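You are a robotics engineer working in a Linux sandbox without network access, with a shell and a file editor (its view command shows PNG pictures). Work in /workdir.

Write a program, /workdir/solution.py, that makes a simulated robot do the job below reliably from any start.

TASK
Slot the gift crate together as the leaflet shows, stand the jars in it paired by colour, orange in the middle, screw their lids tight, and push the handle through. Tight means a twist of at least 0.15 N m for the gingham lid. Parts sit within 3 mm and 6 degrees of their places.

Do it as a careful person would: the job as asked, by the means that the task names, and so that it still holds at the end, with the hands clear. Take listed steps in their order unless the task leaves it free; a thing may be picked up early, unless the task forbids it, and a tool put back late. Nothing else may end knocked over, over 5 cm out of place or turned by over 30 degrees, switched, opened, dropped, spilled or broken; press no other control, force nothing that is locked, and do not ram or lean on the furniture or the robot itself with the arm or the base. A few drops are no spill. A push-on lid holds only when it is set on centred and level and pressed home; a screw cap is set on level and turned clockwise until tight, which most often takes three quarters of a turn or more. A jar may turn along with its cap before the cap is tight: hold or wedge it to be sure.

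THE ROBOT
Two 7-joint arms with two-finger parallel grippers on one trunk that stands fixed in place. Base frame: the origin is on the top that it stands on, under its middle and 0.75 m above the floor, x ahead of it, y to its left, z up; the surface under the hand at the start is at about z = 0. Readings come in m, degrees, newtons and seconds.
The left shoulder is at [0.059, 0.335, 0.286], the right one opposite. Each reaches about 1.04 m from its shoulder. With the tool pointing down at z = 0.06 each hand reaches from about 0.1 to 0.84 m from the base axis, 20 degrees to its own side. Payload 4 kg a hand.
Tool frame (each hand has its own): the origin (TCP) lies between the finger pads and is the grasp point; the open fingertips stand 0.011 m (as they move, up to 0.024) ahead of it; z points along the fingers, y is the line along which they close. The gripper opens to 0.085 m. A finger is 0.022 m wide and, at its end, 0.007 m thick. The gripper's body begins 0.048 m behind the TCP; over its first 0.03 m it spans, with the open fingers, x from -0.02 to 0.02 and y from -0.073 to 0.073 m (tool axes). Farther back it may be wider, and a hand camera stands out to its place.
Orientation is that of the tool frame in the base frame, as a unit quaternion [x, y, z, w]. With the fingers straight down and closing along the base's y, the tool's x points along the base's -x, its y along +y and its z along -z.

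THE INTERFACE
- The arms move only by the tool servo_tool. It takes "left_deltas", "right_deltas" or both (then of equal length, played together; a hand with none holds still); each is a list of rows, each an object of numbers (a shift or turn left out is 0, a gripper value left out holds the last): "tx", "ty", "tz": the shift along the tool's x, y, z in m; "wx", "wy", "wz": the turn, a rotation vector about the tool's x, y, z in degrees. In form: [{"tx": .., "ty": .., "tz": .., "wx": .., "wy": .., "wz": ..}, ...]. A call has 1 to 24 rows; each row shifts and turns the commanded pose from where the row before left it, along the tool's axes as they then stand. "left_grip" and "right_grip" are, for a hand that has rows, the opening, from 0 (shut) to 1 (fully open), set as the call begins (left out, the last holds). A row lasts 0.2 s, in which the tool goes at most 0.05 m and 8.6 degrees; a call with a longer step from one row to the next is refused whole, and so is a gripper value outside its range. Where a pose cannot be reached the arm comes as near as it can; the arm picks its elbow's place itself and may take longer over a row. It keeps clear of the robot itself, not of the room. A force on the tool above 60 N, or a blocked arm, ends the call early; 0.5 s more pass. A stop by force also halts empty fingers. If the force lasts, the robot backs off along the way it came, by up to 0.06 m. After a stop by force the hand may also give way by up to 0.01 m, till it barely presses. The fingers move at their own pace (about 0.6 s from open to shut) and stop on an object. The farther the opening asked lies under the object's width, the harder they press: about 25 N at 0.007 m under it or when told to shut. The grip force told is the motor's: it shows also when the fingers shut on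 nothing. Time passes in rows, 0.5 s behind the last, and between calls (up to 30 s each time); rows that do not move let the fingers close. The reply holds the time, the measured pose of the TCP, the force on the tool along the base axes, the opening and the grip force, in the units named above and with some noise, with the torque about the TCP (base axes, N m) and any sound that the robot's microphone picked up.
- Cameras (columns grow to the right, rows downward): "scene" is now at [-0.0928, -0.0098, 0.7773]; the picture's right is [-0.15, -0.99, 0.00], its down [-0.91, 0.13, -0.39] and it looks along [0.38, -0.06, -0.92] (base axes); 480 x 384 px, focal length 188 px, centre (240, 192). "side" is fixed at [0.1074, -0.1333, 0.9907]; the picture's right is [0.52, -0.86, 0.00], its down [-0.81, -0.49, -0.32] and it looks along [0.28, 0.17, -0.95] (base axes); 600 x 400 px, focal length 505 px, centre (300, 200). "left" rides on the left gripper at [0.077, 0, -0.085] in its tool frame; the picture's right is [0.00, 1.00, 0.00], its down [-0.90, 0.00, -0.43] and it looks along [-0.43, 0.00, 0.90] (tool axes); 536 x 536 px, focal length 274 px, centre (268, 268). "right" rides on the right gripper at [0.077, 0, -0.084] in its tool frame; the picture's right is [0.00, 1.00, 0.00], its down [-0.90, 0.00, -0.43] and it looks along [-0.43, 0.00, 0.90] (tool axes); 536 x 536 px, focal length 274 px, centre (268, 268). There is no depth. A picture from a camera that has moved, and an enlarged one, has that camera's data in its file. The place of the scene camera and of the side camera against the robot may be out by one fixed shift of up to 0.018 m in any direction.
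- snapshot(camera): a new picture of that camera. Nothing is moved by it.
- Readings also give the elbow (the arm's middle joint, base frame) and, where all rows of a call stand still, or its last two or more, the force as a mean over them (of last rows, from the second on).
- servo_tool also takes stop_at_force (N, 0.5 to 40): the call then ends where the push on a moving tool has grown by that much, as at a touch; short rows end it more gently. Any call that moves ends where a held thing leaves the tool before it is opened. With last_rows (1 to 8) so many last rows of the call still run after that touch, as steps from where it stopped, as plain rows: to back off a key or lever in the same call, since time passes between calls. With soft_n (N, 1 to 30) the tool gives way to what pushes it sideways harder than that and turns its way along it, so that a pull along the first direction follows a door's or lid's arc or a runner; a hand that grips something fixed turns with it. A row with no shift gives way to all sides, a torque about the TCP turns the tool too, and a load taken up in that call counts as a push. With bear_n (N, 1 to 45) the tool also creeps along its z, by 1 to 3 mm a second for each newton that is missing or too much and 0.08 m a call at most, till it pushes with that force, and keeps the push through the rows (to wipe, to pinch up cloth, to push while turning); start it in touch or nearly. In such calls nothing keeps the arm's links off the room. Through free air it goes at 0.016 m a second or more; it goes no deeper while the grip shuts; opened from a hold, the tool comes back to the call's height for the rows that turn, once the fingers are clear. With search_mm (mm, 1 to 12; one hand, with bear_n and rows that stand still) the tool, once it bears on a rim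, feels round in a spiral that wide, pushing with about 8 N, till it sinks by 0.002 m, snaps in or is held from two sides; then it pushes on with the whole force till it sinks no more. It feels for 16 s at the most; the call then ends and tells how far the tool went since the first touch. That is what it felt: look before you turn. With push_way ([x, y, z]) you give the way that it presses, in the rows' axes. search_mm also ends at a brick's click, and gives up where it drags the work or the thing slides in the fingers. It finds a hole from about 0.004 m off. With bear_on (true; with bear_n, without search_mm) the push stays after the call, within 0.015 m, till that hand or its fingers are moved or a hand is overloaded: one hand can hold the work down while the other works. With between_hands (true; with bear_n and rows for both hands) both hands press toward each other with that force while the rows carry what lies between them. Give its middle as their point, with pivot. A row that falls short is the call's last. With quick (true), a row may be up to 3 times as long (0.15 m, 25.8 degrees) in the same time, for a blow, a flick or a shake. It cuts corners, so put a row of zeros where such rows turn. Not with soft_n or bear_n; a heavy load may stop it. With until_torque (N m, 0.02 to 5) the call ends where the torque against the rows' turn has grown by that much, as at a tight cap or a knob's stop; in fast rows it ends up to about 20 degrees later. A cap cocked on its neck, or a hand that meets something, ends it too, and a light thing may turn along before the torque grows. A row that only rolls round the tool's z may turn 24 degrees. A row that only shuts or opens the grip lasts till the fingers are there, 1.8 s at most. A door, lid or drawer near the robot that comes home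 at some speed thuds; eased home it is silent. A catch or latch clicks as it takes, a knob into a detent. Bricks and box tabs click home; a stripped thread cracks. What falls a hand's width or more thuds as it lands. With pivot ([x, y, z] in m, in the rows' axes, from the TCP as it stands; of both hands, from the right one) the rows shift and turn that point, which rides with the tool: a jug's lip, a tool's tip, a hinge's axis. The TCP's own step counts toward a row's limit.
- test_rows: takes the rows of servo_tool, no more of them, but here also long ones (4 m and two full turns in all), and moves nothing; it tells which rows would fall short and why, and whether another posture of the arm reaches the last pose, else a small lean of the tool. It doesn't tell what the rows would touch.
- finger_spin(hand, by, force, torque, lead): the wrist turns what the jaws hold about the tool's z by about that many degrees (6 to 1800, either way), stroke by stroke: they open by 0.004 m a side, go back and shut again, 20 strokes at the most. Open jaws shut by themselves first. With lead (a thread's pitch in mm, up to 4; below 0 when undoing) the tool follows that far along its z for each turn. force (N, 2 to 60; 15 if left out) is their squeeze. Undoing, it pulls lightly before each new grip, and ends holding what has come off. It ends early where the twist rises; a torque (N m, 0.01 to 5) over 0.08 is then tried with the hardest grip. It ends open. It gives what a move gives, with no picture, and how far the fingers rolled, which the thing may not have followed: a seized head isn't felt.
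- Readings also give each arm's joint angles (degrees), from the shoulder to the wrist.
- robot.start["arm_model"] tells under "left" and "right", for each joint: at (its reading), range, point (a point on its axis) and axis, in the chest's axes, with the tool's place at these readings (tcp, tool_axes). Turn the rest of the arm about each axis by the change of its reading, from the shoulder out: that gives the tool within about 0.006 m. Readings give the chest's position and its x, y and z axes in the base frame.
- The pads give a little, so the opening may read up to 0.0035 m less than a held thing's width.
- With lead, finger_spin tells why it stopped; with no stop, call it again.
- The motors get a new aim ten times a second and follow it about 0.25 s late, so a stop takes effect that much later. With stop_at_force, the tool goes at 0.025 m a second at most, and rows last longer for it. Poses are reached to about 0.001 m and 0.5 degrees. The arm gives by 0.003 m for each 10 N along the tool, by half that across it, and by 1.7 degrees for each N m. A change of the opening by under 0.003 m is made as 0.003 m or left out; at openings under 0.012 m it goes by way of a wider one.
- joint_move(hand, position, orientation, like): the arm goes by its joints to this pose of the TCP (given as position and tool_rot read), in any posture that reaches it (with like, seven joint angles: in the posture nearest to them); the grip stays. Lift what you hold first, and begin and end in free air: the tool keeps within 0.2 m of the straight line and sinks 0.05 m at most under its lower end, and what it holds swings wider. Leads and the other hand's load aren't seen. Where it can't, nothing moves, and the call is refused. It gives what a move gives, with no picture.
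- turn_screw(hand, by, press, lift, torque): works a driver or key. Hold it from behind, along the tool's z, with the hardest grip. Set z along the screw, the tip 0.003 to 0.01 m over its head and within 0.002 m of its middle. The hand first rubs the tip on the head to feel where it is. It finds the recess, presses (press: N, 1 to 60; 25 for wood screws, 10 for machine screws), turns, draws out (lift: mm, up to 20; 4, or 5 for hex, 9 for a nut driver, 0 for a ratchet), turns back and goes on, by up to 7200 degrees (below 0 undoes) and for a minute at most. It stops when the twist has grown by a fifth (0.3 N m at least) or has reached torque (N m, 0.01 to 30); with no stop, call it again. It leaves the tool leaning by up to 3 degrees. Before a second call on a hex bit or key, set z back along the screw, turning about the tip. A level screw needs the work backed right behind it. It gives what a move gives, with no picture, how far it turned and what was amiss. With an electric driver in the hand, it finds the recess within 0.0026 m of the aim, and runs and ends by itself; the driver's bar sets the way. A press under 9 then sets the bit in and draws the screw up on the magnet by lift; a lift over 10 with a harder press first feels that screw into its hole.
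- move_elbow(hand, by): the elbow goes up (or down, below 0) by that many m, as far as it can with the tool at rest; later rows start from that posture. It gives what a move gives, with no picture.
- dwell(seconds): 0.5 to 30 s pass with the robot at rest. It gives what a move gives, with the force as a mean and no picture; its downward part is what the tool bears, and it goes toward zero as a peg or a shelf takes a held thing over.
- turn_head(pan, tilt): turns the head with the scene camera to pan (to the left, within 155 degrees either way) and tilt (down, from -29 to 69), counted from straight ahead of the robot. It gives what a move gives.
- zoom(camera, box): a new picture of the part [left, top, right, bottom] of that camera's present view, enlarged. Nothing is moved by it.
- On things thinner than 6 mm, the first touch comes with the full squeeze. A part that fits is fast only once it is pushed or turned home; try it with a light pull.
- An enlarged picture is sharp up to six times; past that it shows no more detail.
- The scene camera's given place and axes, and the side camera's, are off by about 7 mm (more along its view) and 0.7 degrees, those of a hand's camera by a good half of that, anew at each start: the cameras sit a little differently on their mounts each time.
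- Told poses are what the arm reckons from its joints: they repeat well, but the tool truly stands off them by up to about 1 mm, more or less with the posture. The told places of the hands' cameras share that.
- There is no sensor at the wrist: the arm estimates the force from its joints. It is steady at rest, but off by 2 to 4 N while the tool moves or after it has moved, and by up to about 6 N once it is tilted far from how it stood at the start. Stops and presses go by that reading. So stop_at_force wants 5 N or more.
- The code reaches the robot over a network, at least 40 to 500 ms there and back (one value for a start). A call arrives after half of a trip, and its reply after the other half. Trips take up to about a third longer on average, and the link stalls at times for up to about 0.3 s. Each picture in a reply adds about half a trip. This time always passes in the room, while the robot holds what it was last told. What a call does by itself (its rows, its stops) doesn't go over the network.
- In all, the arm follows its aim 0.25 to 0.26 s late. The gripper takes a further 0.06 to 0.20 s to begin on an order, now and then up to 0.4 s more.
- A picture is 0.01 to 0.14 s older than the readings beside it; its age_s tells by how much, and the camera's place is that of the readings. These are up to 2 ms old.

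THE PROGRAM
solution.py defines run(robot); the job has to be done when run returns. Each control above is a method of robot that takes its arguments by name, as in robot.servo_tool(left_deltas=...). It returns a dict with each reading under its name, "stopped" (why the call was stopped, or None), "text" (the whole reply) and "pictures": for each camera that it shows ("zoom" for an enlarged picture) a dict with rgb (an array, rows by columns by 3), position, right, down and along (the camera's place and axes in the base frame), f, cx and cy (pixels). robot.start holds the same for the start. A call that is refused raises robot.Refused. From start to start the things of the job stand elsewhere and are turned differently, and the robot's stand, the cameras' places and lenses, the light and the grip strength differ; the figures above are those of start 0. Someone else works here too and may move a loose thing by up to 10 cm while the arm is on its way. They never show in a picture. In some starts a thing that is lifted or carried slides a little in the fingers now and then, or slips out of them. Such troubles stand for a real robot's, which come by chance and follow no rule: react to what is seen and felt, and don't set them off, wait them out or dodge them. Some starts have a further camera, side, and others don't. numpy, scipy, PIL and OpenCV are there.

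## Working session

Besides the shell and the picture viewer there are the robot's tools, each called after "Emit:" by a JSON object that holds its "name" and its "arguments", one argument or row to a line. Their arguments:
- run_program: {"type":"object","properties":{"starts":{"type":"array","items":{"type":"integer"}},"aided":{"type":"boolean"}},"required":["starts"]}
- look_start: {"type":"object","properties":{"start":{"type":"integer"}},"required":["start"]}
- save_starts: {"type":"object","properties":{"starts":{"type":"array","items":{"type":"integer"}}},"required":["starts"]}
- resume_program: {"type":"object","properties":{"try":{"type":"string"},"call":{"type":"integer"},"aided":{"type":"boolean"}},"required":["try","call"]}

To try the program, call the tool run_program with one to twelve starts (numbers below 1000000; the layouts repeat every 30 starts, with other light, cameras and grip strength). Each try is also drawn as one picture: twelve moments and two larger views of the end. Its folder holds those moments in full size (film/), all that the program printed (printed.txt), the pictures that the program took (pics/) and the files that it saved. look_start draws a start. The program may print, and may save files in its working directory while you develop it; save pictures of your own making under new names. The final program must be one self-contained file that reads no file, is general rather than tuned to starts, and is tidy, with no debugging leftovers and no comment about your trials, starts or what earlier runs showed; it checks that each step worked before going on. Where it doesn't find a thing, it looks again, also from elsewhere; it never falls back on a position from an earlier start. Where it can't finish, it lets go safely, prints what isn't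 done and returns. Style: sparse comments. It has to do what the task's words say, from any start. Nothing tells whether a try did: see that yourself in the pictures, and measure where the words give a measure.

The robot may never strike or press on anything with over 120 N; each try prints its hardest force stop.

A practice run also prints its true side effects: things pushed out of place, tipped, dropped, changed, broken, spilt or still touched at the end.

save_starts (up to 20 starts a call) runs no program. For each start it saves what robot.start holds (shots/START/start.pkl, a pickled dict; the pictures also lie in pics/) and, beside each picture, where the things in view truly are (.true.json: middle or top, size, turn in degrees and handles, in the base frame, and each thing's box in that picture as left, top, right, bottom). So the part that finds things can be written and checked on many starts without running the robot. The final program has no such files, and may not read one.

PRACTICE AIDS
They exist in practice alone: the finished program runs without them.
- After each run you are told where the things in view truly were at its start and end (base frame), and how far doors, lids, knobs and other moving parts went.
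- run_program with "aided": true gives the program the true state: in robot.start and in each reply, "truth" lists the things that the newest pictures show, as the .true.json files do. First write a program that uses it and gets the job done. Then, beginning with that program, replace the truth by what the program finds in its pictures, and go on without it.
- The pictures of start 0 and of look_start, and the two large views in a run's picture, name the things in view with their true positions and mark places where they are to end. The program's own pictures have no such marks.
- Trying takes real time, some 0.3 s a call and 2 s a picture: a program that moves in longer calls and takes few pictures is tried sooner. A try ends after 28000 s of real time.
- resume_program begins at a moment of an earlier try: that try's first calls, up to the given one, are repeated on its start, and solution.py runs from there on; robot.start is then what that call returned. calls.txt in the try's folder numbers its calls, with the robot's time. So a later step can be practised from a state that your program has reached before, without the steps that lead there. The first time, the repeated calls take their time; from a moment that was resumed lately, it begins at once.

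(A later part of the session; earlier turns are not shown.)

```bash
cd /workdir && ls && wc -l src/*.py tools/*.py && cat src/a_geom.py src/b_fit.py
```

```text
pics
runs
shots
solution.py
src
start0
tools
v
  298 src/a_geom.py
  148 src/b_fit.py
   51 src/base0.py
  251 src/c_find.py
   80 src/d_arm.py
   81 src/dev_motion.py
   26 src/run_survey.py
   33 tools/calib.py
   26 tools/calib2.py
   28 tools/colstat.py
   23 tools/cover.py
   33 tools/det.py
   48 tools/dev.py
   50 tools/dims.py
   15 tools/mont.py
   22 tools/util.py
 1213 total
import cv2
import numpy as np
from scipy.optimize import least_squares
from scipy.spatial import ConvexHull
from scipy.spatial.transform import Rotation

MM = 1e-3
DOWN = np.diag([-1.0, 1.0, -1.0])
UP = np.array([0.0, 0.0, 1.0])
MAT = 9 * MM


# ---------------------------------------------------------------- geometry

def rot(axis, degrees):
    return Rotation.from_euler(axis, degrees, degrees=True).as_matrix()


def spin(vector):
    return Rotation.from_rotvec(vector).as_matrix()


def spin_of(R):
    return Rotation.from_matrix(R).as_rotvec()


def pose(p=(0, 0, 0), R=np.eye(3)):
    T = np.eye(4)
    T[:3, :3], T[:3, 3] = R, p
    return T


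def inverse(T):
    return pose(-T[:3, :3].T @ T[:3, 3], T[:3, :3].T)


def apply(T, points):
    return np.asarray(points, float) @ T[:3, :3].T + T[:3, 3]


def unit(v):
    return v / np.maximum(np.linalg.norm(v, axis=-1, keepdims=True), 1e-12)


def wrap(angle, period=360.0):
    return (angle + period / 2) % period - period / 2


def heading(v):
    return np.degrees(np.arctan2(v[1], v[0]))


def angle_between(a, b):
    return np.degrees(np.arccos(np.clip(unit(a) @ unit(b), -1, 1)))


def facing(yaw, pitch=0.0, roll=0.0):
    return rot('z', yaw) @ rot('y', pitch) @ rot('x', roll) @ DOWN


def frame_of(stance):
    return pose(stance[:3], facing(*stance[3:]))


def angles_of(R, near):
    angles = Rotation.from_matrix(R @ DOWN).as_euler('ZYX', degrees=True)
    angles[0] = near + wrap(angles[0] - near)
    return angles


class Solid:
    """A union of convex pieces, each given by its corners."""

    def __init__(self, pieces):
        self.pieces = [np.asarray(piece, float) for piece in pieces]
        self.planes = [np.unique(ConvexHull(piece).equations.round(7), axis=0) for piece in self.pieces]
        self.corners = np.vstack(self.pieces)
        self.reach = np.linalg.norm(self.corners, axis=1).max()

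    def distance(self, points):
        return np.min([(points @ eq[:, :3].T + eq[:, 3]).max(1) for eq in self.planes], axis=0)

    def hides(self, points, eye, grow):
        hidden = np.zeros(len(points), bool)
        for eq in self.planes:
            at_point = points @ eq[:, :3].T + eq[:, 3] - grow
            slope = eq[:, :3] @ eye + eq[:, 3] - grow - at_point
            cross = -at_point / np.where(np.abs(slope) < 1e-12, 1e-12, slope)
            enter = np.where(slope <= -1e-12, cross, 0).max(1)
            leave = np.where(slope > -1e-12, cross, 1).min(1)
            hidden |= np.maximum(enter, 0) < np.minimum(leave, 1)
        return hidden


def extrude(polygon, thickness):
    return np.array([(x, y, z) for y in (-thickness / 2, thickness / 2) for x, z in polygon], float)


def box(x, y, z):
    return np.array([(a, b, c) for a in x for b in y for c in z], float)


def panel(x0, x1, z0, z1, top=0.0, bottom=0.0):
    lower = [(x0, z0 + bottom), (x0 + bottom, z0), (x1 - bottom, z0), (x1, z0 + bottom)]
    upper = [(x1, z1 - top), (x1 - top, z1), (x0 + top, z1), (x0, z1 - top)]
    return (lower if bottom else lower[1:3]) + (upper if top else upper[1:3])


def both_sides(polygon):
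    return [polygon, [(-x, z) for x, z in reversed(polygon)]]


def ring(radius, z, count=32):
    a = np.arange(count) * 2 * np.pi / count
    return np.c_[radius * np.cos(a), radius * np.sin(a), np.full(count, z)]


def rounded_square(half, corner, z, count=32):
    circle = ring(1.15 * half, 0, count)
    core = np.clip(circle, corner - half, half - corner)
    return core + corner * unit(circle - core) + [0, 0, z]


class Plate(Solid):
    """A flat part: x along it, y through it, z up, origin in its middle. Outlines are in mm, anticlockwise."""

    def __init__(self, name, polygons, thickness=8.0, hole=None):
        every = np.vstack(polygons)
        centre = (every.min(0) + every.max(0)) / 2
        polygons = [(np.array(p, float) - centre) * MM for p in polygons]
        self.name, self.thickness, self.tint = name, thickness * MM, shade
        self.length, self.height = np.ptp(every, axis=0) * MM
        self.turns = [np.eye(3), rot('z', 180)]
        super().__init__([extrude(p, self.thickness) for p in polygons])
        rows = []
        across = np.array([0.0, 1.0, 0.0])
        for polygon in polygons:
            a = np.insert(polygon, 1, 0, axis=1)
            b = np.roll(a, -1, axis=0)
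            span = np.linalg.norm(b - a, axis=1)
            way = unit(b - a)
            out = np.cross(across, way)
            for k in range(len(a)):
                line = a[k] + np.outer(np.arange(0.25 * MM, span[k], 0.5 * MM), way[k])
                free = np.r_[0, self.distance(line + 0.3 * MM * out[k]) > 0, 0]
                for i, j in np.flatnonzero(np.diff(free)).reshape(-1, 2):
                    size = (j - i) * 0.5 * MM
                    count = int(np.ceil(size / (9 * MM)))
                    for n in range(count * (size > 3 * MM)):
                        middle = a[k] + way[k] * (i * 0.5 * MM + size * (n + 0.5) / count)
                        for s in (-1, 1):
                            rows.append([*(middle + across * s * self.thickness / 2), *(way[k] * size / count * 0.35),
                                         *(across * s), *out[k], 20 * MM, self.thickness])
                beside = [a[k] + 0.5 * MM * way[k] + 0.3 * MM * out[k], a[k] - 0.5 * MM * way[k - 1] + 0.3 * MM * out[k - 1]]
                if (self.distance(np.array(beside)) > 0).all():
                    rows.append([*a[k], *(across * self.thickness * 0.3), *out[k - 1], *out[k], span[k - 1], span[k]])
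        if hole:
            self.hole = np.array([0, 0, (hole[0] - centre[1]) * MM])
            for out in ring(1, 0, 12)[:, [0, 2, 1]]:
                for s in (-1, 1):
                    rows.append([*(self.hole + out * hole[1] * MM + across * s * self.thickness / 2),
                                 *(np.cross(across, out) * MM), *(across * s), *(across * s), 20 * MM, -20 * MM])
        rows = np.array(rows)
        self.middles, self.halves = rows[:, :3], rows[:, 3:6]
        self.normals, self.widths = rows[:, 6:12].reshape(-1, 2, 3), rows[:, 12:]
        lengthwise = np.abs(unit(self.halves)[:, 0]) > 0.9
        self.groups = np.where(lengthwise, self.middles[:, 2] > 0, 3 + np.round(self.middles[:, 0] / self.length * 2 * 0.7))

    def edges(self, view, T):
        """Visible edge stubs: middles, half lengths, the sign of the tint's step (0 for any) and groups."""
        eye = apply(inverse(T), view.eye)
        sight = eye - self.middles
        cosine = np.einsum('nkj,nj->nk', self.normals, unit(sight))
        pixels = self.widths * cosine * view.f / np.linalg.norm(sight, axis=1)[:, None]
        outline = (pixels.max(1) > 0) & (pixels.min(1) <= 0) & (cosine.max(1) > 0)
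        crease = (pixels.min(1) > 2.5) & (np.einsum('nj,nj->n', *self.normals.transpose(1, 0, 2)) < 0.9)
        keep = np.flatnonzero(outline | crease)
        keep = keep[~self.hides(self.middles[keep], eye, -0.05 * MM)]
        return apply(T, self.middles[keep]), self.halves[keep] @ T[:3, :3].T, np.zeros(len(keep)), self.groups[keep]


class Round(Solid):
    """A turned part about z, origin in its middle, seen by its silhouette and by loops on top. Sizes in mm."""

    def __init__(self, name, pieces, tint, silhouette=None, loops=(), screen=None, folds=1):
        super().__init__([piece * MM for piece in pieces])
        self.name, self.tint, self.silhouette = name, tint, silhouette
        self.loops = [(points * MM, sign) for points, sign in loops]
        self.screen = None if screen is None else Solid([screen * MM])
        self.height = np.ptp(self.corners[:, 2])
        self.turns = [rot('z', 360 * k / folds) for k in range(folds)]

    def edges(self, view, T):
        eye = apply(inverse(T), view.eye)
        rows = [np.zeros((0, 8))]
        for number, (points, sign) in enumerate(self.loops):
            sight = unit(eye - points)
            keep = sight[:, 2] > 0.3
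            if self.screen:
                keep &= ~self.screen.hides(points, eye, 0)
            if self.silhouette is not None:
                keep &= (sight * unit(points * [1, 1, 0])).sum(1) > 0.2
            halves = (np.roll(points, -1, axis=0) - np.roll(points, 1, axis=0)) * 0.17
            rows.append(np.c_[points, halves, np.full(len(points), sign), np.full(len(points), number)][keep])
        if self.silhouette is not None:
            pixels = view.project(apply(T, self.corners))
            order = cv2.convexHull(pixels.astype(np.float32), clockwise=True, returnPoints=False)[:, 0]
            for a, b in zip(self.corners[order], self.corners[np.roll(order, -1)]):
                count = int(np.ceil(np.linalg.norm(b - a) / (9 * MM)))
                middles = a + np.outer((np.arange(count) + 0.5) / count, b - a)
                group = 4 + (np.sign(a[2]) if count == 1 and self.height > 0.1 else 0)
                rows.append(np.c_[middles, np.tile([*((b - a) / count * 0.35), self.silhouette, group], (count, 1))])
        rows = np.vstack(rows)
        return apply(T, rows[:, :3]), rows[:, 3:6] @ T[:3, :3].T, rows[:, 6], rows[:, 7]


def shade(rgb):
    lab = cv2.cvtColor(cv2.GaussianBlur(rgb, (0, 0), 0.6) / 255, cv2.COLOR_RGB2Lab)
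    return lab * np.float32([1.0, 1.3, 1.3])


def redness(rgb):
    r, g, b = cv2.split(cv2.GaussianBlur(rgb, (0, 0), 0.6))
    return 0.15 * np.maximum((r - g) - 1.2 * np.abs(g - b), -20)


def hue_mask(low, high, saturation, value=(0.1, 2.0)):
    def mask(rgb):
        h, s, v = cv2.split(cv2.cvtColor(cv2.GaussianBlur(rgb, (0, 0), 0.8) / 255, cv2.COLOR_RGB2HSV))
        return ((h - low) % 360 <= high - low) & (s >= saturation[0]) & (s < saturation[1]) & (v > value[0]) & (v < value[1])
    return mask


def plain(rgb):
    return rgb


GREEN, BLUE = hue_mask(65, 165, (0.1, 0.55)), hue_mask(175, 240, (0.1, 0.7))
WHITE = hue_mask(0, 360, (0, 0.17), (0.45, 2.0))
JAMS = {'cherry': hue_mask(-20, 12, (0.5, 2)), 'apricot': hue_mask(14, 45, (0.35, 2)), 'grape': hue_mask(245, 320, (0.3, 2))}

END = Plate('end', [panel(-20, 20, 0, 11, bottom=1.5), panel(-70, 70, 11, 30),
                    *both_sides(panel(60.5, 70, 30, 49, top=1.5)),
                    [(-51.5, 30), (51.5, 30), (51.5, 49), (17.3, 104), (-17.3, 104), (-51.5, 49)],
                    [(-17.3, 104), (17.3, 104), (16, 118.7), (11, 124.2), (4, 126), (-4, 126), (-11, 124.2), (-16, 118.7)]],
            hole=(111, 6.5))
SIDE = Plate('side', [panel(-98, 98, 19, 38), panel(-79.5, 79.5, 0, 19, bottom=1.5),
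                      *both_sides(panel(88.5, 98, 0, 19, bottom=1.5))])
LONG = Plate('long divider', [panel(-79, 79, 0, 15), panel(-23.5, 23.5, 15, 30, top=1.5),
                              *both_sides(panel(32.5, 79, 15, 30, top=1.5))])
SHORT = Plate('short divider', [panel(-51, 51, 15, 30), *both_sides(panel(4.5, 51, 0, 15, bottom=1.5))])
BASE = Plate('base', [panel(-79.5, 79.5, -70, 70), *both_sides(panel(88.5, 100, -70, 70)),
                      *both_sides(panel(79.5, 88.5, 20.5, 70)), *both_sides(panel(79.5, 88.5, -70, -20.5))], 12.0)

JAR = Round('jar', [np.vstack([rounded_square(22, 7.5, z, 16) for z in (-26, 11)] + [ring(18, 16, 16)]),
                    np.vstack([ring(18, 16, 16), ring(18, 26, 16)])], shade,
            loops=[(ring(16.1, 22, 24), 0), (rounded_square(19.5, 6, 10, 32), 0)],
            screen=np.vstack([ring(18.5, 14, 16), ring(18.5, 20, 16)]), folds=4)
LID = Round('lid', [np.vstack([ring(21, -5.5, 24), ring(21, 4.7, 24), ring(20.3, 5.5, 24)])], redness,
            silhouette=1, loops=[(ring(19.5, 5.5, 24), -1)])
HANDLE = Round('handle', [np.vstack([ring(r, z * s, 16) for r, z in ((6, 98.5), (5, 99.5)) for s in (-1, 1)])], shade, silhouette=0)


# ---------------------------------------------------------------- gripper

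def linkage(opening):
    """The finger's joint (y, z in mm, tool frame) for an opening in m."""
    y = opening / 2 / MM + 7.6
    return y, -77.0 + np.sqrt(57.15 ** 2 - (y - 12.7) ** 2)


def tip_reach(opening):
    return (linkage(opening)[1] + 44.6) * MM


def bar(a, b, radius, half_width):
    disc = ring(radius, 0, 8)[:, :2]
    return np.array([(x, y, z) for x in (-half_width, half_width) for y, z in np.vstack([disc + a, disc + b])])


def gripper(opening, cache={}):
    key = round(opening / MM)
    if key not in cache:
        inner = key / 2
        y, z = linkage(key * MM)
        tip = z + 44.6
        swing = np.arcsin((y - 12.7) / 57.15)
        knuckle = np.array([30.6, -82.5]) + 31.7 * np.array([np.sin(swing + 0.97), np.cos(swing + 0.97)])
        outer = np.array([y + 17.7, z - 6.2])
        finger = [box((-11, 11), (inner, inner + 6.5), (tip - 37.5, tip)),
                  box((-7.5, 7.5), (inner + 6.5, inner + 12.8), (z, tip - 6.3)),
                  bar((y, z), outer, 6.2, 13.5), bar(outer, knuckle, 6.2, 13.5), bar(knuckle, (30.6, -82.5), 7, 6),
                  bar((y, z), (12.7, -77), 6.2, 13.5), bar((0.7 * y + 3.8, 0.7 * z - 23), (12.7, -77), 6.2, 19.5)]
        palm = np.vstack([box((-15, 15), (-21, 21), (-47, -48)), box((-15, 15), (-42, 42), (-78, -100))])
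        body = [palm, np.vstack([ring(38, -95, 12), ring(38, -150, 12)]), np.vstack([ring(58, -150, 12), ring(58, -340, 12)]),
                box((-56, -29), (-13, 13), (-135, -79))]
        cache[key] = Solid([p * MM for p in finger + [p * [1, -1, 1] for p in finger] + body])
    return cache[key]


# ---------------------------------------------------------------- pictures and model fitting

class Mount:
    """How a hand camera truly sits, relative to where it is told to be, and its white balance."""

    def __init__(self):
        self.error, self.gain = np.eye(4), np.ones(3, np.float32)


class View:
    def __init__(self, picture, mount, tool, opening):
        self.rgb = np.ascontiguousarray(picture['rgb'][..., :3]).astype(np.float32)
        axes = np.array([picture['right'], picture['down'], picture['along']], float).T
        self.told = pose(picture['position'], Rotation.from_matrix(axes).as_matrix())
        self.f, self.centre = picture['f'], np.array([picture['cx'], picture['cy']]) - 0.5
        self.size = np.array(self.rgb.shape[1::-1])
        self.mount, self.tool, self.opening = mount, tool, opening
        self.layers = {}

    @property
    def frame(self):
        return self.told @ self.mount.error

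    @property
    def eye(self):
        return self.frame[:3, 3]

    def project(self, points):
        local = apply(inverse(self.frame), points)
        return self.centre + self.f * local[..., :2] / np.maximum(local[..., 2:], 1e-3)

    def on_level(self, pixels, z):
        rays = np.insert((np.asarray(pixels, float) - self.centre) / self.f, 2, 1, axis=-1) @ self.frame[:3, :3].T
        return self.eye + rays * (z - self.eye[2]) / np.minimum(rays[..., 2:], -1e-3)

    def sees(self, points, others=(), border=4):
        pixels = self.project(points)
        seen = ((pixels > border) & (pixels < self.size - 1 - border)).all(1)
        for solid, T, grow in [(gripper(self.opening), self.tool, 0.8 * MM)] + [(s, T, -0.2 * MM) for s, T in others]:
            if seen.any():
                back = inverse(T)
                seen[seen] = ~solid.hides(apply(back, points[seen]), apply(back, self.eye), grow)
        return seen

    def uncovered(self):
        """1 where the picture shows the room rather than the gripper."""
        if 'uncovered' not in self.layers:
            mask = np.zeros(self.rgb.shape[:2], np.uint8)
            mask[2:-2, 2:-2] = 1
            for piece in gripper(self.opening).pieces[:-3]:
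                cv2.fillConvexPoly(mask, cv2.convexHull(self.project(apply(self.tool, piece)).astype(np.int32)), 0)
            self.layers['uncovered'] = cv2.erode(mask, np.ones((9, 9))).astype(np.float32)
        return self.layers['uncovered']

    def sharpness(self, points):
        """Pixels to the millimetre on a level surface at these points."""
        sight = self.eye - points
        return self.f * MM * np.maximum(sight[..., 2], 0) / (sight ** 2).sum(-1)

    def layer(self, function):
        key = (function, *self.mount.gain)
        if key not in self.layers:
            self.layers[key] = function(self.rgb * self.mount.gain).astype(np.float32).reshape(*self.rgb.shape[:2], -1)
        return self.layers[key]


def sample(image, pixels):
    maps = pixels.reshape(len(pixels), -1, 2).astype(np.float32)
    values = cv2.remap(image, maps, None, cv2.INTER_LINEAR, borderMode=cv2.BORDER_REPLICATE)
    return values.reshape(*pixels.shape[:-1], -1)


def find_edges(view, model, T, reach, others=()):
    """Match the model's visible edges to the picture within reach pixels."""
    points, halves, sign, group = model.edges(view, T)
    if len(points):
        along = (view.project(points + halves) - view.project(points - halves)) / 2
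        keep = view.sees(points, others) & (np.linalg.norm(along, axis=1) > 0.5)
        points, along, sign, group = points[keep], along[keep], sign[keep], group[keep]
    if not len(points):
        return None
    pixels = view.project(points)
    normal = unit(along[:, ::-1] * [1, -1])
    steps = np.arange(-np.ceil(reach * 2) - 2, np.ceil(reach * 2) + 3) / 2
    grid = (pixels[:, None, None] + steps[:, None, None] * normal[:, None, None]
            + np.linspace(-1, 1, 5)[:, None] * along[:, None, None])
    profile = sample(view.layer(model.tint), grid).mean(2)
    slope = profile[:, 2:] - profile[:, :-2]
    strength = np.where(sign[:, None] == 0, np.linalg.norm(slope, axis=2), slope[..., 0] * sign[:, None])
    left, middle, right = strength[:, :-2], strength[:, 1:-1], strength[:, 2:]
    offsets = steps[2:-2]
    merit = np.where((middle >= left) & (middle > right), np.sqrt(np.maximum(middle, 0)), 0)
    best = np.argmax(merit * np.exp(-0.7 * (offsets / reach) ** 2), axis=1)
    rows = np.arange(len(points))
    a, b, c = left[rows, best], middle[rows, best], right[rows, best]
    shift = offsets[best] + 0.25 * np.clip((a - c) / np.minimum(a - 2 * b + c, -1e-6), -1, 1)
    weight = np.clip((merit[rows, best] ** 2 - 0.7) / 2.5, 0, 1)
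    return dict(points=points, normal=normal, target=pixels + shift[:, None] * normal, shift=shift, weight=weight,
                group=group)


def fit(model, T, views, free, reach=(6, 4, 2.5, 1.5, 1.5), others=(), axes=np.eye(3), mount=None):
    """Refine a pose on edges. free: expected error along and about the axes, in mm and degrees.

    With a mount, the camera's seat is refined too. Returns the pose and the share of edges that agree with it."""
    sigma = np.maximum(np.r_[np.array(free[:3]) * MM, np.radians(free[3:])], 1e-7)
    if mount:
        sigma = np.r_[sigma, [5 * MM] * 3, [0.01] * 3]
    start, T = T, T.copy()
    for pixels in reach:
        found = [(view, find_edges(view, model, T, pixels, others)) for view in views]
        found = [(view, e, apply(inverse(T), e['points'])) for view, e in found if e]
        if not found:
            return T, 0.0
        for _ in range(3):
            state = np.r_[(T[:3, 3] - start[:3, 3]) @ axes, spin_of(T[:3, :3] @ start[:3, :3].T) @ axes]
            if mount:
                state = np.r_[state, mount.error[:3, 3], spin_of(mount.error[:3, :3])]
            normal, push = np.diag(sigma ** -2), -state / sigma ** 2
            for view, e, local in found:
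                frame, points = view.frame, apply(T, local)
                seen = apply(inverse(frame), points)
                miss = ((view.project(points) - e['target']) * e['normal']).sum(1)
                pull = np.c_[e['normal'], -(e['normal'] * seen[:, :2]).sum(1) / seen[:, 2]] * view.f / seen[:, 2:]
                world = pull @ frame[:3, :3].T
                J = np.c_[world @ axes, np.cross(points - T[:3, 3], world) @ axes]
                if mount:
                    J = np.c_[J, -pull, -np.cross(seen, pull)]
                weight = e['weight'] / (1 + (miss / (0.3 * pixels)) ** 2) ** 2 / (0.4 * pixels) ** 2
                normal, push = normal + J.T @ (J * weight[:, None]), push - J.T @ (miss * weight)
            step = np.linalg.solve(normal, push)
            T = pose(T[:3, 3] + axes @ step[:3], spin(axes @ step[3:6]) @ T[:3, :3])
            if mount:
                mount.error = mount.error @ pose(step[6:9], spin(step[9:]))
    return T, agreement(model, T, views, others)


def agreement(model, T, views, others=()):
    """How well the pictures bear out the model's edges, 0 to 1. Every group of edges has a say."""
    found = [e for e in (find_edges(view, model, T, 2.0, others) for view in views) if e]
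    if not found:
        return 0.0
    marks = np.concatenate([e['weight'] * np.exp(-0.5 * e['shift'] ** 2) for e in found])
    groups = np.concatenate([e['group'] for e in found])
    means = [(marks[groups == g].sum() + 0.5) / (np.sum(groups == g) + 1) for g in np.unique(groups)]
    return np.exp(np.mean(np.log(means))) * min(1, len(marks) / 12)
```

```bash
cd /workdir && cat src/c_find.py src/d_arm.py src/run_survey.py
```

```text
# ---------------------------------------------------------------- finding things

class Chart:
    """Pictures laid over a surface and merged. Rows run along x, columns along y."""

    def __init__(self, views, centre, half, level, cell=1.5 * MM):
        self.cell, self.low = cell, np.asarray(centre[:2]) - half
        flat = np.indices(np.round(2 * np.asarray(half) / cell).astype(int)).transpose(1, 2, 0) * cell + self.low
        self.points = np.dstack([flat, level(flat) * np.ones(flat.shape[:2])]).astype(np.float32)
        self.sources = []
        for view in views:
            pixels = view.project(self.points).astype(np.float32)
            weight = sample(view.uncovered(), pixels)[..., 0] * np.minimum(view.sharpness(self.points), 1.2) ** 2
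            if weight.max() > 0.05:
                self.sources.append((view, pixels, weight[..., None].astype(np.float32)))
        self.weight = sum((weight for _, _, weight in self.sources), np.full((*flat.shape[:2], 1), 0.1, np.float32))

    def mean(self, tint, treat=lambda values: values):
        return sum(treat(sample(view.layer(tint), pixels)) * weight for view, pixels, weight in self.sources) / self.weight

    def grain(self):
        """Edge strength as a vector at twice the angle of the step, so that both senses add up."""
        def doubled(lab):
            gx, gy = cv2.Sobel(lab, -1, 0, 1, scale=0.25), cv2.Sobel(lab, -1, 1, 0, scale=0.25)
            xx, yy, xy = (cv2.transform(p, np.ones((1, 3))) for p in (gx * gx, gy * gy, gx * gy))
            return np.dstack([xx - yy, 2 * xy]) / (xx + yy + 30)[..., None]
        return self.mean(shade, doubled) + np.zeros(2, np.float32)

    def peaks(self, score, apart, count):
        size = 2 * int(apart / self.cell) + 1
        cells = np.argwhere((score >= cv2.dilate(score, np.ones((size, size)))) & (score > 0))
        cells = cells[np.argsort(-score[tuple(cells.T)])[:count]]
        return [self.points[i, j].astype(float) for i, j in cells]

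    def discs(self, radius):
        n = int(radius / self.cell) + 3
        x, y = np.mgrid[-n:n + 1, -n:n + 1]
        band, angle = np.exp(-(np.hypot(x, y) - radius / self.cell) ** 2), 2 * np.arctan2(y, x)
        cosine, sine = cv2.split(self.grain())
        return (cv2.filter2D(cosine, -1, band * np.cos(angle)) + cv2.filter2D(sine, -1, band * np.sin(angle))) / band.sum()

    def rectangles(self, length, width, count):
        """The best places and headings for an outline of this size."""
        grain, (rows, columns) = self.grain(), self.weight.shape[:2]
        a, b, size = length / self.cell / 2, width / self.cell / 2, int(np.hypot(rows, columns))
        found = []
        for yaw in np.arange(0, 180, np.degrees(2 / a)):
            turn = rot('z', yaw)[:2, :2]
            origin = np.array([rows, columns]) / 2 - turn @ [size / 2, size / 2]
            field = cv2.warpAffine(grain @ np.float32([np.cos(np.radians(2 * yaw)), np.sin(np.radians(2 * yaw))]),
                                   np.c_[turn, origin][::-1], (size, size), flags=cv2.INTER_LINEAR | cv2.WARP_INVERSE_MAP)
            along, ends = cv2.blur(-field, (int(a) | 1, 1)), cv2.blur(field, (1, max(int(1.6 * b), 2) | 1))
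            i, j = int(round(a)), int(round(b))
            sides = [along[j + dv:size - j + dv, i + du:size - i + du] for dv in (-j, j) for du in (-i // 2, i // 2)]
            weakest = np.minimum(ends[j:-j, :-2 * i], ends[j:-j, 2 * i:])
            score = np.maximum(np.minimum.reduce(sides), 0) * np.maximum(weakest, 0)
            for _ in range(4):
                _, best, _, (u, v) = cv2.minMaxLoc(score)
                cv2.circle(score, (u, v), 12, 0, -1)
                found.append((best, self.low + self.cell * (origin + turn @ [u + i, v + j]), yaw))
        kept = []
        for best, place, yaw in sorted(found, key=lambda entry: -entry[0]):
            if best > 0.002 and len(kept) < count and not any(
                    np.linalg.norm(place - p) < 0.012 and abs(wrap(yaw - y, 180)) < 12 for p, y in kept):
                kept.append((place, yaw))
        return kept


def base_pose(x, y, yaw, z=MAT + BASE.thickness / 2):
    return pose([x, y, z], rot('z', yaw) @ rot('x', 90))


def find_base(view, centre, half):
    chart = Chart([view], centre, half, lambda _: MAT + BASE.thickness, 2 * MM)
    fits = [fit(BASE, base_pose(*place, yaw), [view], (8, 8, 8, 3, 3, 4))
            for place, yaw in chart.rectangles(BASE.length, BASE.height, 3)]
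    return max(fits + [(None, 0.0)], key=lambda found: found[1])


def calibrate(views, rough):
    """Find the camera's true seat and white balance from several views of the base, and the base's pose."""
    mount, corners = views[0].mount, box((-0.1, 0.1), (0.006,), (-0.07, 0.07))
    sightings = []
    for view in views:
        if view.sees(apply(rough, corners)).sum() >= 3:
            T, score = find_base(view, rough[:2, 3], (0.15, 0.15))
            if score > 0.7:
                turned = pose(R=rot('y', 0 if T[:3, 0] @ rough[:3, 0] > 0 else 180))
                sightings.append((view, view.project(apply(T @ turned, corners))))
    if len(sightings) < 4:
        return rough, 0.0

    def misses(x):
        mount.error = pose(x[:3], spin(x[3:6]))
        points = apply(base_pose(*x[6:]), corners)
        return np.concatenate([x[:3] * 60, x[3:6] * 30] + [(view.project(points) - seen).ravel() for view, seen in sightings])

    x = least_squares(misses, np.r_[np.zeros(6), rough[:2, 3], heading(rough[:3, 0])], x_scale='jac', loss='soft_l1', f_scale=0.5).x
    misses(x)
    T, score = fit(BASE, base_pose(*x[6:]), views, (5, 5, 0.3, 0.1, 0.1, 2), reach=(3, 2, 1.5, 1.5), mount=mount)
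    beside = apply(T, box((-0.135, -0.12, 0.12, 0.135), (-0.006,), np.linspace(-0.06, 0.06, 7)))
    felt = np.vstack([sample(view.rgb, view.project(beside[view.sees(beside)])) for view, _ in sightings])
    gain = np.array([118, 140, 160]) / np.median(felt, axis=0)
    mount.gain = (gain / gain.max()).astype(np.float32)
    return T, score


class Thing:
    def __init__(self, model, T, score=1.0, jam=None):
        self.model, self.T, self.score, self.jam = model, T, score, jam

    @property
    def place(self):
        return self.T[:3, 3]

    @property
    def tilt(self):
        return angle_between(self.T[:3, 2], UP)

    def overlaps(self, other):
        core = np.vstack([0.35 * piece + 0.65 * piece.mean(0) for piece in self.model.pieces]) if self.model is not JAR else self.model.corners * 0.6
        core = np.vstack([core * k for k in (0, 0.33, 0.66, 1)])
        return other.model.distance(apply(inverse(other.T) @ self.T, core)).min() < (0 if self.model is other.model is HANDLE else 1 * MM)


class Room:
    """What is known of the table: the tray, the leaflet and the things."""

    def __init__(self, views, base):
        self.things = [Thing(BASE, base)]
        self.centre, self.half = np.r_[base[0, 3] + 0.05, base[1, 3]], np.array([0.3, 0.46])
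        chart = Chart(views, self.centre, self.half + [0.08, 0], lambda _: MAT, 3 * MM)
        outline = largest_patch(chart.mean(BLUE)[..., 0] > 0.45)
        if outline is None:
            raise Trouble('the tray is not to be seen')
        middle, size, angle = cv2.minAreaRect((chart.low + outline * chart.cell).astype(np.float32))
        self.tray, self.tray_half = pose([*middle, 0], rot('z', angle)), (np.array(size) + chart.cell) / 2 + 7 * MM
        self.fixtures = [Thing(Solid([box((-1, 1), (-1, 1), (-0.1, 0))]), np.eye(4)),
                         Thing(Solid([box(*np.outer(self.tray_half, (-1, 1)), (-0.1, MAT - 0.5 * MM))]), self.tray)]
        self.leaflet = self.find_leaflet(views)
        self.fixtures += [self.leaflet] if self.leaflet else []

    def find_leaflet(self, views):
        chart = Chart(views, self.centre + [0.22, 0], (0.14, 0.38), lambda _: 0.0, 2 * MM)
        white = (chart.mean(WHITE)[..., 0] > 0.4) & (self.beyond_tray(chart.points) > 0)
        outline = largest_patch(cv2.morphologyEx(white.astype(np.uint8), cv2.MORPH_OPEN, np.ones((2, 2))))
        if outline is None or np.ptp(outline[:, 1]) * chart.cell < 0.15:
            return None
        points = chart.low + outline * chart.cell
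        depths = [(points @ rot('z', yaw)[:2, :2], yaw) for yaw in np.arange(-25, 25, 0.5)]
        local, yaw = max(depths, key=lambda entry: np.sum(entry[0][:, 0] < np.percentile(entry[0][:, 0], 2) + 3 * MM))
        front = np.percentile(local[:, 0], 2)
        foot = local[local[:, 0] < front + 0.012, 1]
        tent = [(x, y, z) for y in (foot.min(), foot.max()) for x, z in ((front, 0), (front + 0.115, 0.28), (front + 0.25, 0))]
        return Thing(Solid([tent]), pose(R=rot('z', yaw)))

    def beyond_tray(self, points):
        local = (points[..., :2] - self.tray[:2, 3]) @ self.tray[:2, :2]
        return (np.abs(local) - self.tray_half).max(-1)

    def floor(self, points, ease=0.012):
        return MAT * np.clip(0.5 - self.beyond_tray(points) / (2 * ease), 0, 1)

    def others(self, *but):
        return [(thing.model, thing.T) for thing in self.things if thing not in but]

    def guesses(self, model, lying, views, centre, half):
        """Poses worth testing; each entry lists the turns that one place may have."""
        def chart(height, cell=1.5 * MM):
            return Chart(views, centre, half, lambda points: self.floor(points) + height, cell)

        def at(place, height, yaws, R=np.eye(3)):
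            return [pose([*place[:2], self.floor(place) + height], rot('z', yaw) @ R) for yaw in yaws]

        def patches(chart, tint, radius, count):
            return chart.peaks(cv2.GaussianBlur(chart.mean(tint), (0, 0), radius / chart.cell), 0.018, count)

        many = 12 if np.prod(half) > 0.03 else 5
        if model is JAR:
            tops = chart(48 * MM)
            return [at(p, 26 * MM, range(0, 90, 10)) for p in tops.peaks(tops.discs(16.1 * MM), 0.018, many + 2)]
        if model is LID:
            return [at(p, 5.5 * MM, [0]) for p in patches(chart(8 * MM, 2 * MM), redness, 0.009, 2 * many)]
        if model is HANDLE:
            return [at(p, z, [yaw], rot('y', 90)) for z in (14 * MM, 6 * MM)[lying:lying + 1]
                    for p, yaw in chart(z).rectangles(0.199, 0.012, many // 2)]
        if model is END and not lying:
            return [at(p, 63 * MM, range(0, 180, 8)) for p in patches(chart(0.118, 2 * MM), GREEN, 0.006, many // 2)]
        if model is END:
            return [[T @ pose([0, 0, 0.014]) for T in at(p, 4 * MM, range(0, 360, 8), rot('x', 90))]
                    for p in patches(chart(8 * MM, 3 * MM), GREEN, 0.03, 3)]
        if lying:
            return [at(p, 4 * MM, [yaw + turn], rot('x', 90)) for p, yaw in
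                    chart(8 * MM).rectangles(model.length, model.height, many // 2) for turn in (0, 180)]
        return [at(p, model.height / 2, [yaw]) for p, yaw in chart(model.height).rectangles(model.length, 8 * MM, many)]

    def measure(self, model, T, views, but=(), slack=1.0):
        """Fit a model near a pose, on the views that show it best."""
        views = sorted(views, key=lambda view: -view.sharpness(T[:3, 3]) * view.sees(apply(T, model.corners[::3])).mean())[:6]
        near = [(m, P) for m, P in self.others(*but) if np.linalg.norm(P[:2, 3] - T[:2, 3]) < m.reach + model.reach + 0.04]
        free = np.array([5, 5, 4, 7, 7, 6]) * slack
        return Thing(model, *fit(model, T, views, free, reach=(5, 4, 3, 2, 1.5, 1.5), others=near))

    def search(self, model, views, count, centre=None, half=None, but=()):
        """Find up to count more things of this kind that the room doesn't hold yet."""
        centre, half = (self.centre, self.half) if centre is None else (centre, np.array([half, half]))
        known = [thing for thing in self.things if thing not in but]
        found = []
        for lying in (0, 1)[:1 if model in (JAR, LID) else 2]:
            tried = []
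            for poses in self.guesses(model, lying, views, centre, half):
                guess = Thing(model, poses[0])
                if any(guess.overlaps(thing) for thing in known + found if thing.model is not BASE):
                    continue
                best = sorted(views, key=lambda view: -view.sharpness(guess.place) * view.sees(guess.place[None])[0])[:3]
                if len(poses) > 1:
                    guess.T = max(poses, key=lambda T: fit(model, T, best, (4, 4, 1, 1, 1, 3), reach=(4,))[1])
                tried.append(self.measure(model, guess.T, views, but))
                self.judge(tried[-1], views)
            for thing in sorted(tried, key=lambda thing: -thing.score):
                LOG.append((model.name, lying, thing.place.round(3), round(thing.score, 2), thing.jam))
                if thing.score > 0.5 and len(found) < count and not any(thing.overlaps(other) for other in known + found):
                    found.append(thing)
            if len(found) == count and min(thing.score for thing in found) > 0.65:
                break
        return found

    def share(self, tint, points, views):
        values = [(sample(view.layer(tint), view.project(points[seen])).mean(), seen.mean() * view.sharpness(points[0]) ** 2)
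                  for view in views for seen in [view.sees(points)] if seen.any()]
        return np.average([v for v, _ in values], weights=[w for _, w in values]) if values else 0.0

    def judge(self, thing, views):
        """Mark down a fit whose colours are wrong or that stands where nothing can."""
        if self.leaflet and self.leaflet.model.distance(apply(inverse(self.leaflet.T), thing.place[None]))[0] < 0:
            thing.score = 0.0
        if thing.model is JAR:
            top = apply(thing.T, np.vstack([ring(r, 0.022, 8) for r in (0.006, 0.012)]))
            shares = {jam: self.share(mask, top, views) for jam, mask in JAMS.items()}
            thing.jam = max(shares, key=shares.get)
            thing.score *= min(1, shares[thing.jam] / 0.3)
        elif thing.model is END:
            thing.score *= min(1, self.share(GREEN, apply(thing.T, box((-0.02, 0, 0.02), (0,), (-0.03, 0, 0.03))), views) / 0.6)


def largest_patch(mask):
    outlines = cv2.findContours(mask.astype(np.uint8), cv2.RETR_EXTERNAL, cv2.CHAIN_APPROX_NONE)[0]
    return max(outlines, key=cv2.contourArea)[:, 0, ::-1] if outlines else None
LOG = []


# ---------------------------------------------------------------- arms

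class Trouble(Exception):
    pass


class Arm:
    """One arm with its camera. A stance is the tool's x, y, z and its yaw (unwrapped), pitch and roll."""

    def __init__(self, robot, name):
        self.robot, self.name = robot, name
        self.side = 1 if name == 'left' else -1
        self.shoulder = np.array([0.059, 0.335 * self.side])
        self.mount = Mount()
        self.read(robot.start)
        wrist = robot.start[name + '_joint angles'][6]
        yaw = heading(self.tool[:2, 3] - self.shoulder) + self.side * (160 - wrist)
        self.stance = np.r_[self.tool[:3, 3], angles_of(self.tool[:3, :3], yaw)]
        self.camera = inverse(self.tool) @ View(robot.start['pictures'][name], self.mount, self.tool, self.opening).told

    def read(self, reply):
        own = {key[len(self.name) + 1:]: value for key, value in reply.items() if key.startswith(self.name + '_')}
        self.tool = pose(own['position'], Rotation.from_quat(own['tool_rot']).as_matrix())
        self.opening, self.force, self.torque = own['opening'], np.array(own['force']), np.array(own['torque'])

    def yaw_room(self, stance):
        """Degrees left to the nearer end of the wrist's range."""
        return 145 - abs(self.side * (stance[3] - heading(stance[:2] - self.shoulder)) - 155)

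    def reaches(self, stance):
        wrist = stance[:3] - 0.25 * facing(*stance[3:])[:, 2]
        return self.yaw_room(stance) >= 0 and 0.25 < np.linalg.norm(wrist[:2] - self.shoulder) < 0.78

    def stance_for(self, T):
        middle = heading(T[:2, 3] - self.shoulder) + self.side * 155
        return np.r_[T[:3, 3], angles_of(T[:3, :3], middle)]

    def rows(self, start, goal, step, turn):
        change = goal - start
        count = int(np.ceil(max(np.linalg.norm(change[:3]) / step, np.abs(change[3:]).sum() / turn, 1)))
        frames = [frame_of(start + change * k / count) for k in range(count + 1)]
        steps = [inverse(a) @ b for a, b in zip(frames, frames[1:])]
        return [dict(zip(('tx', 'ty', 'tz', 'wx', 'wy', 'wz'), map(float, [*T[:3, 3], *np.degrees(spin_of(T[:3, :3]))])))
                for T in steps]

    def move(self, *goals, opening=None, step=0.04, turn=8.5, wait=0, rest=0, **options):
        """Go through the stances in straight lines. Returns why the move ended early, or None."""
        still, start = [{'tx': 0.0}], self.stance
        rows, last = still * wait, start
        for number, goal in enumerate(goals):
            rows, last = rows + still * (number > 0) + self.rows(last, goal, step, turn), np.array(goal, float)
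        rows = rows + still * rest or still
        if opening is not None:
            options[self.name + '_grip'] = float(np.clip(opening / 0.085, 0, 1))
        for first in range(0, len(rows), 24):
            reply = self.robot.servo_tool(**{self.name + '_deltas': rows[first:first + 24]}, **options)
            self.read(reply)
            why = reply['stopped'] or ('out of reach' if 'out of reach' in reply['text'] else None)
            if why:
                self.stance = self.measured(start[3] + (last[3] - start[3]) * (first + 12) / max(len(rows), 24))
                if "row's line" in why and len(goals) == 1 and np.linalg.norm(last[:3] - start[:3]) > 0:
                    way = last[:3] - start[:3]
                    self.stance = start + (last - start) * ((self.stance[:3] - start[:3]) @ way) / (way @ way)
                return why
        self.stance = last
        return None

    def measured(self, yaw):
        return np.r_[self.tool[:3, 3], angles_of(self.tool[:3, :3], yaw)]

    def aim(self, target, distance, yaw, pitch=0.0, high=15.0):
        """The stance that shows the target so many degrees above the picture's middle."""
        camera = pose(R=facing(yaw, pitch)) @ self.camera
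        ray = camera[:3, :3] @ rot('x', high)[:, 2]
        return np.r_[target - ray * distance - camera[:3, 3], yaw, pitch, 0.0]

    def look(self):
        return View(self.robot.snapshot(camera=self.name)['pictures'][self.name], self.mount, self.tool, self.opening)

import builtins, time
def print(*a):
    with open('log.txt', 'a') as f: builtins.print(*a, file=f)
np.set_printoptions(precision=4, suppress=True, linewidth=170)
def run(robot):
    t0 = time.time()
    arms = Arm(robot, 'left'), Arm(robot, 'right')
    t = [t for t in robot.start['truth'] if t['name'] == 'crate handle']
    B = np.array([t[0]['centre'][0] - 0.175 if t else 0.34, 0, 0.021])
    for A in arms:
        A.move([0.42, 0.42 * A.side, 0.33, 60 * A.side, 0, 0], opening=0.085)
    for A in arms:
        s = A.side
        for dx, dy, yaw, pitch, dist in [(0, 0, 10, 0, .27), (0, 0, 90, 0, .27), (0, 0, 180, 25, .32), (0, 0, 180, -15, .28), (0, 0, 270, 0, .27),
                (.19, .08, 200, 0, .33), (.16, .25, 180, 10, .33), (-.04, .27, 180, -5, .33), (.08, .27, 90, 10, .33), (.02, .30, 20, -10, .33)]:
            st = A.aim(B + [dx, dy * s, 0], dist, yaw * s, pitch)
            while np.linalg.norm(st[:2] - A.shoulder) < 0.27: st[0] += 0.01
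            why = A.move(st, rest=2)
            print(A.name, st, A.yaw_room(st), why, (A.tool[:3, 3] - st[:3]) * 1000)
            A.look()
        A.move([0.42, 0.42 * s, 0.33, 60 * s, 0, 0])
    A = arms[1]
    r = robot.test_rows(right_deltas=A.rows(A.stance, np.array([0.15, -0.3, 0.04, -60, 0, 0]), 0.2, 30)); print(r)
    r = robot.test_rows(right_deltas=A.rows(A.stance, np.array([0.35, -0.3, 0.04, -60, 0, 0]), 0.2, 30)); print(r)
    print('real', time.time() - t0)
```

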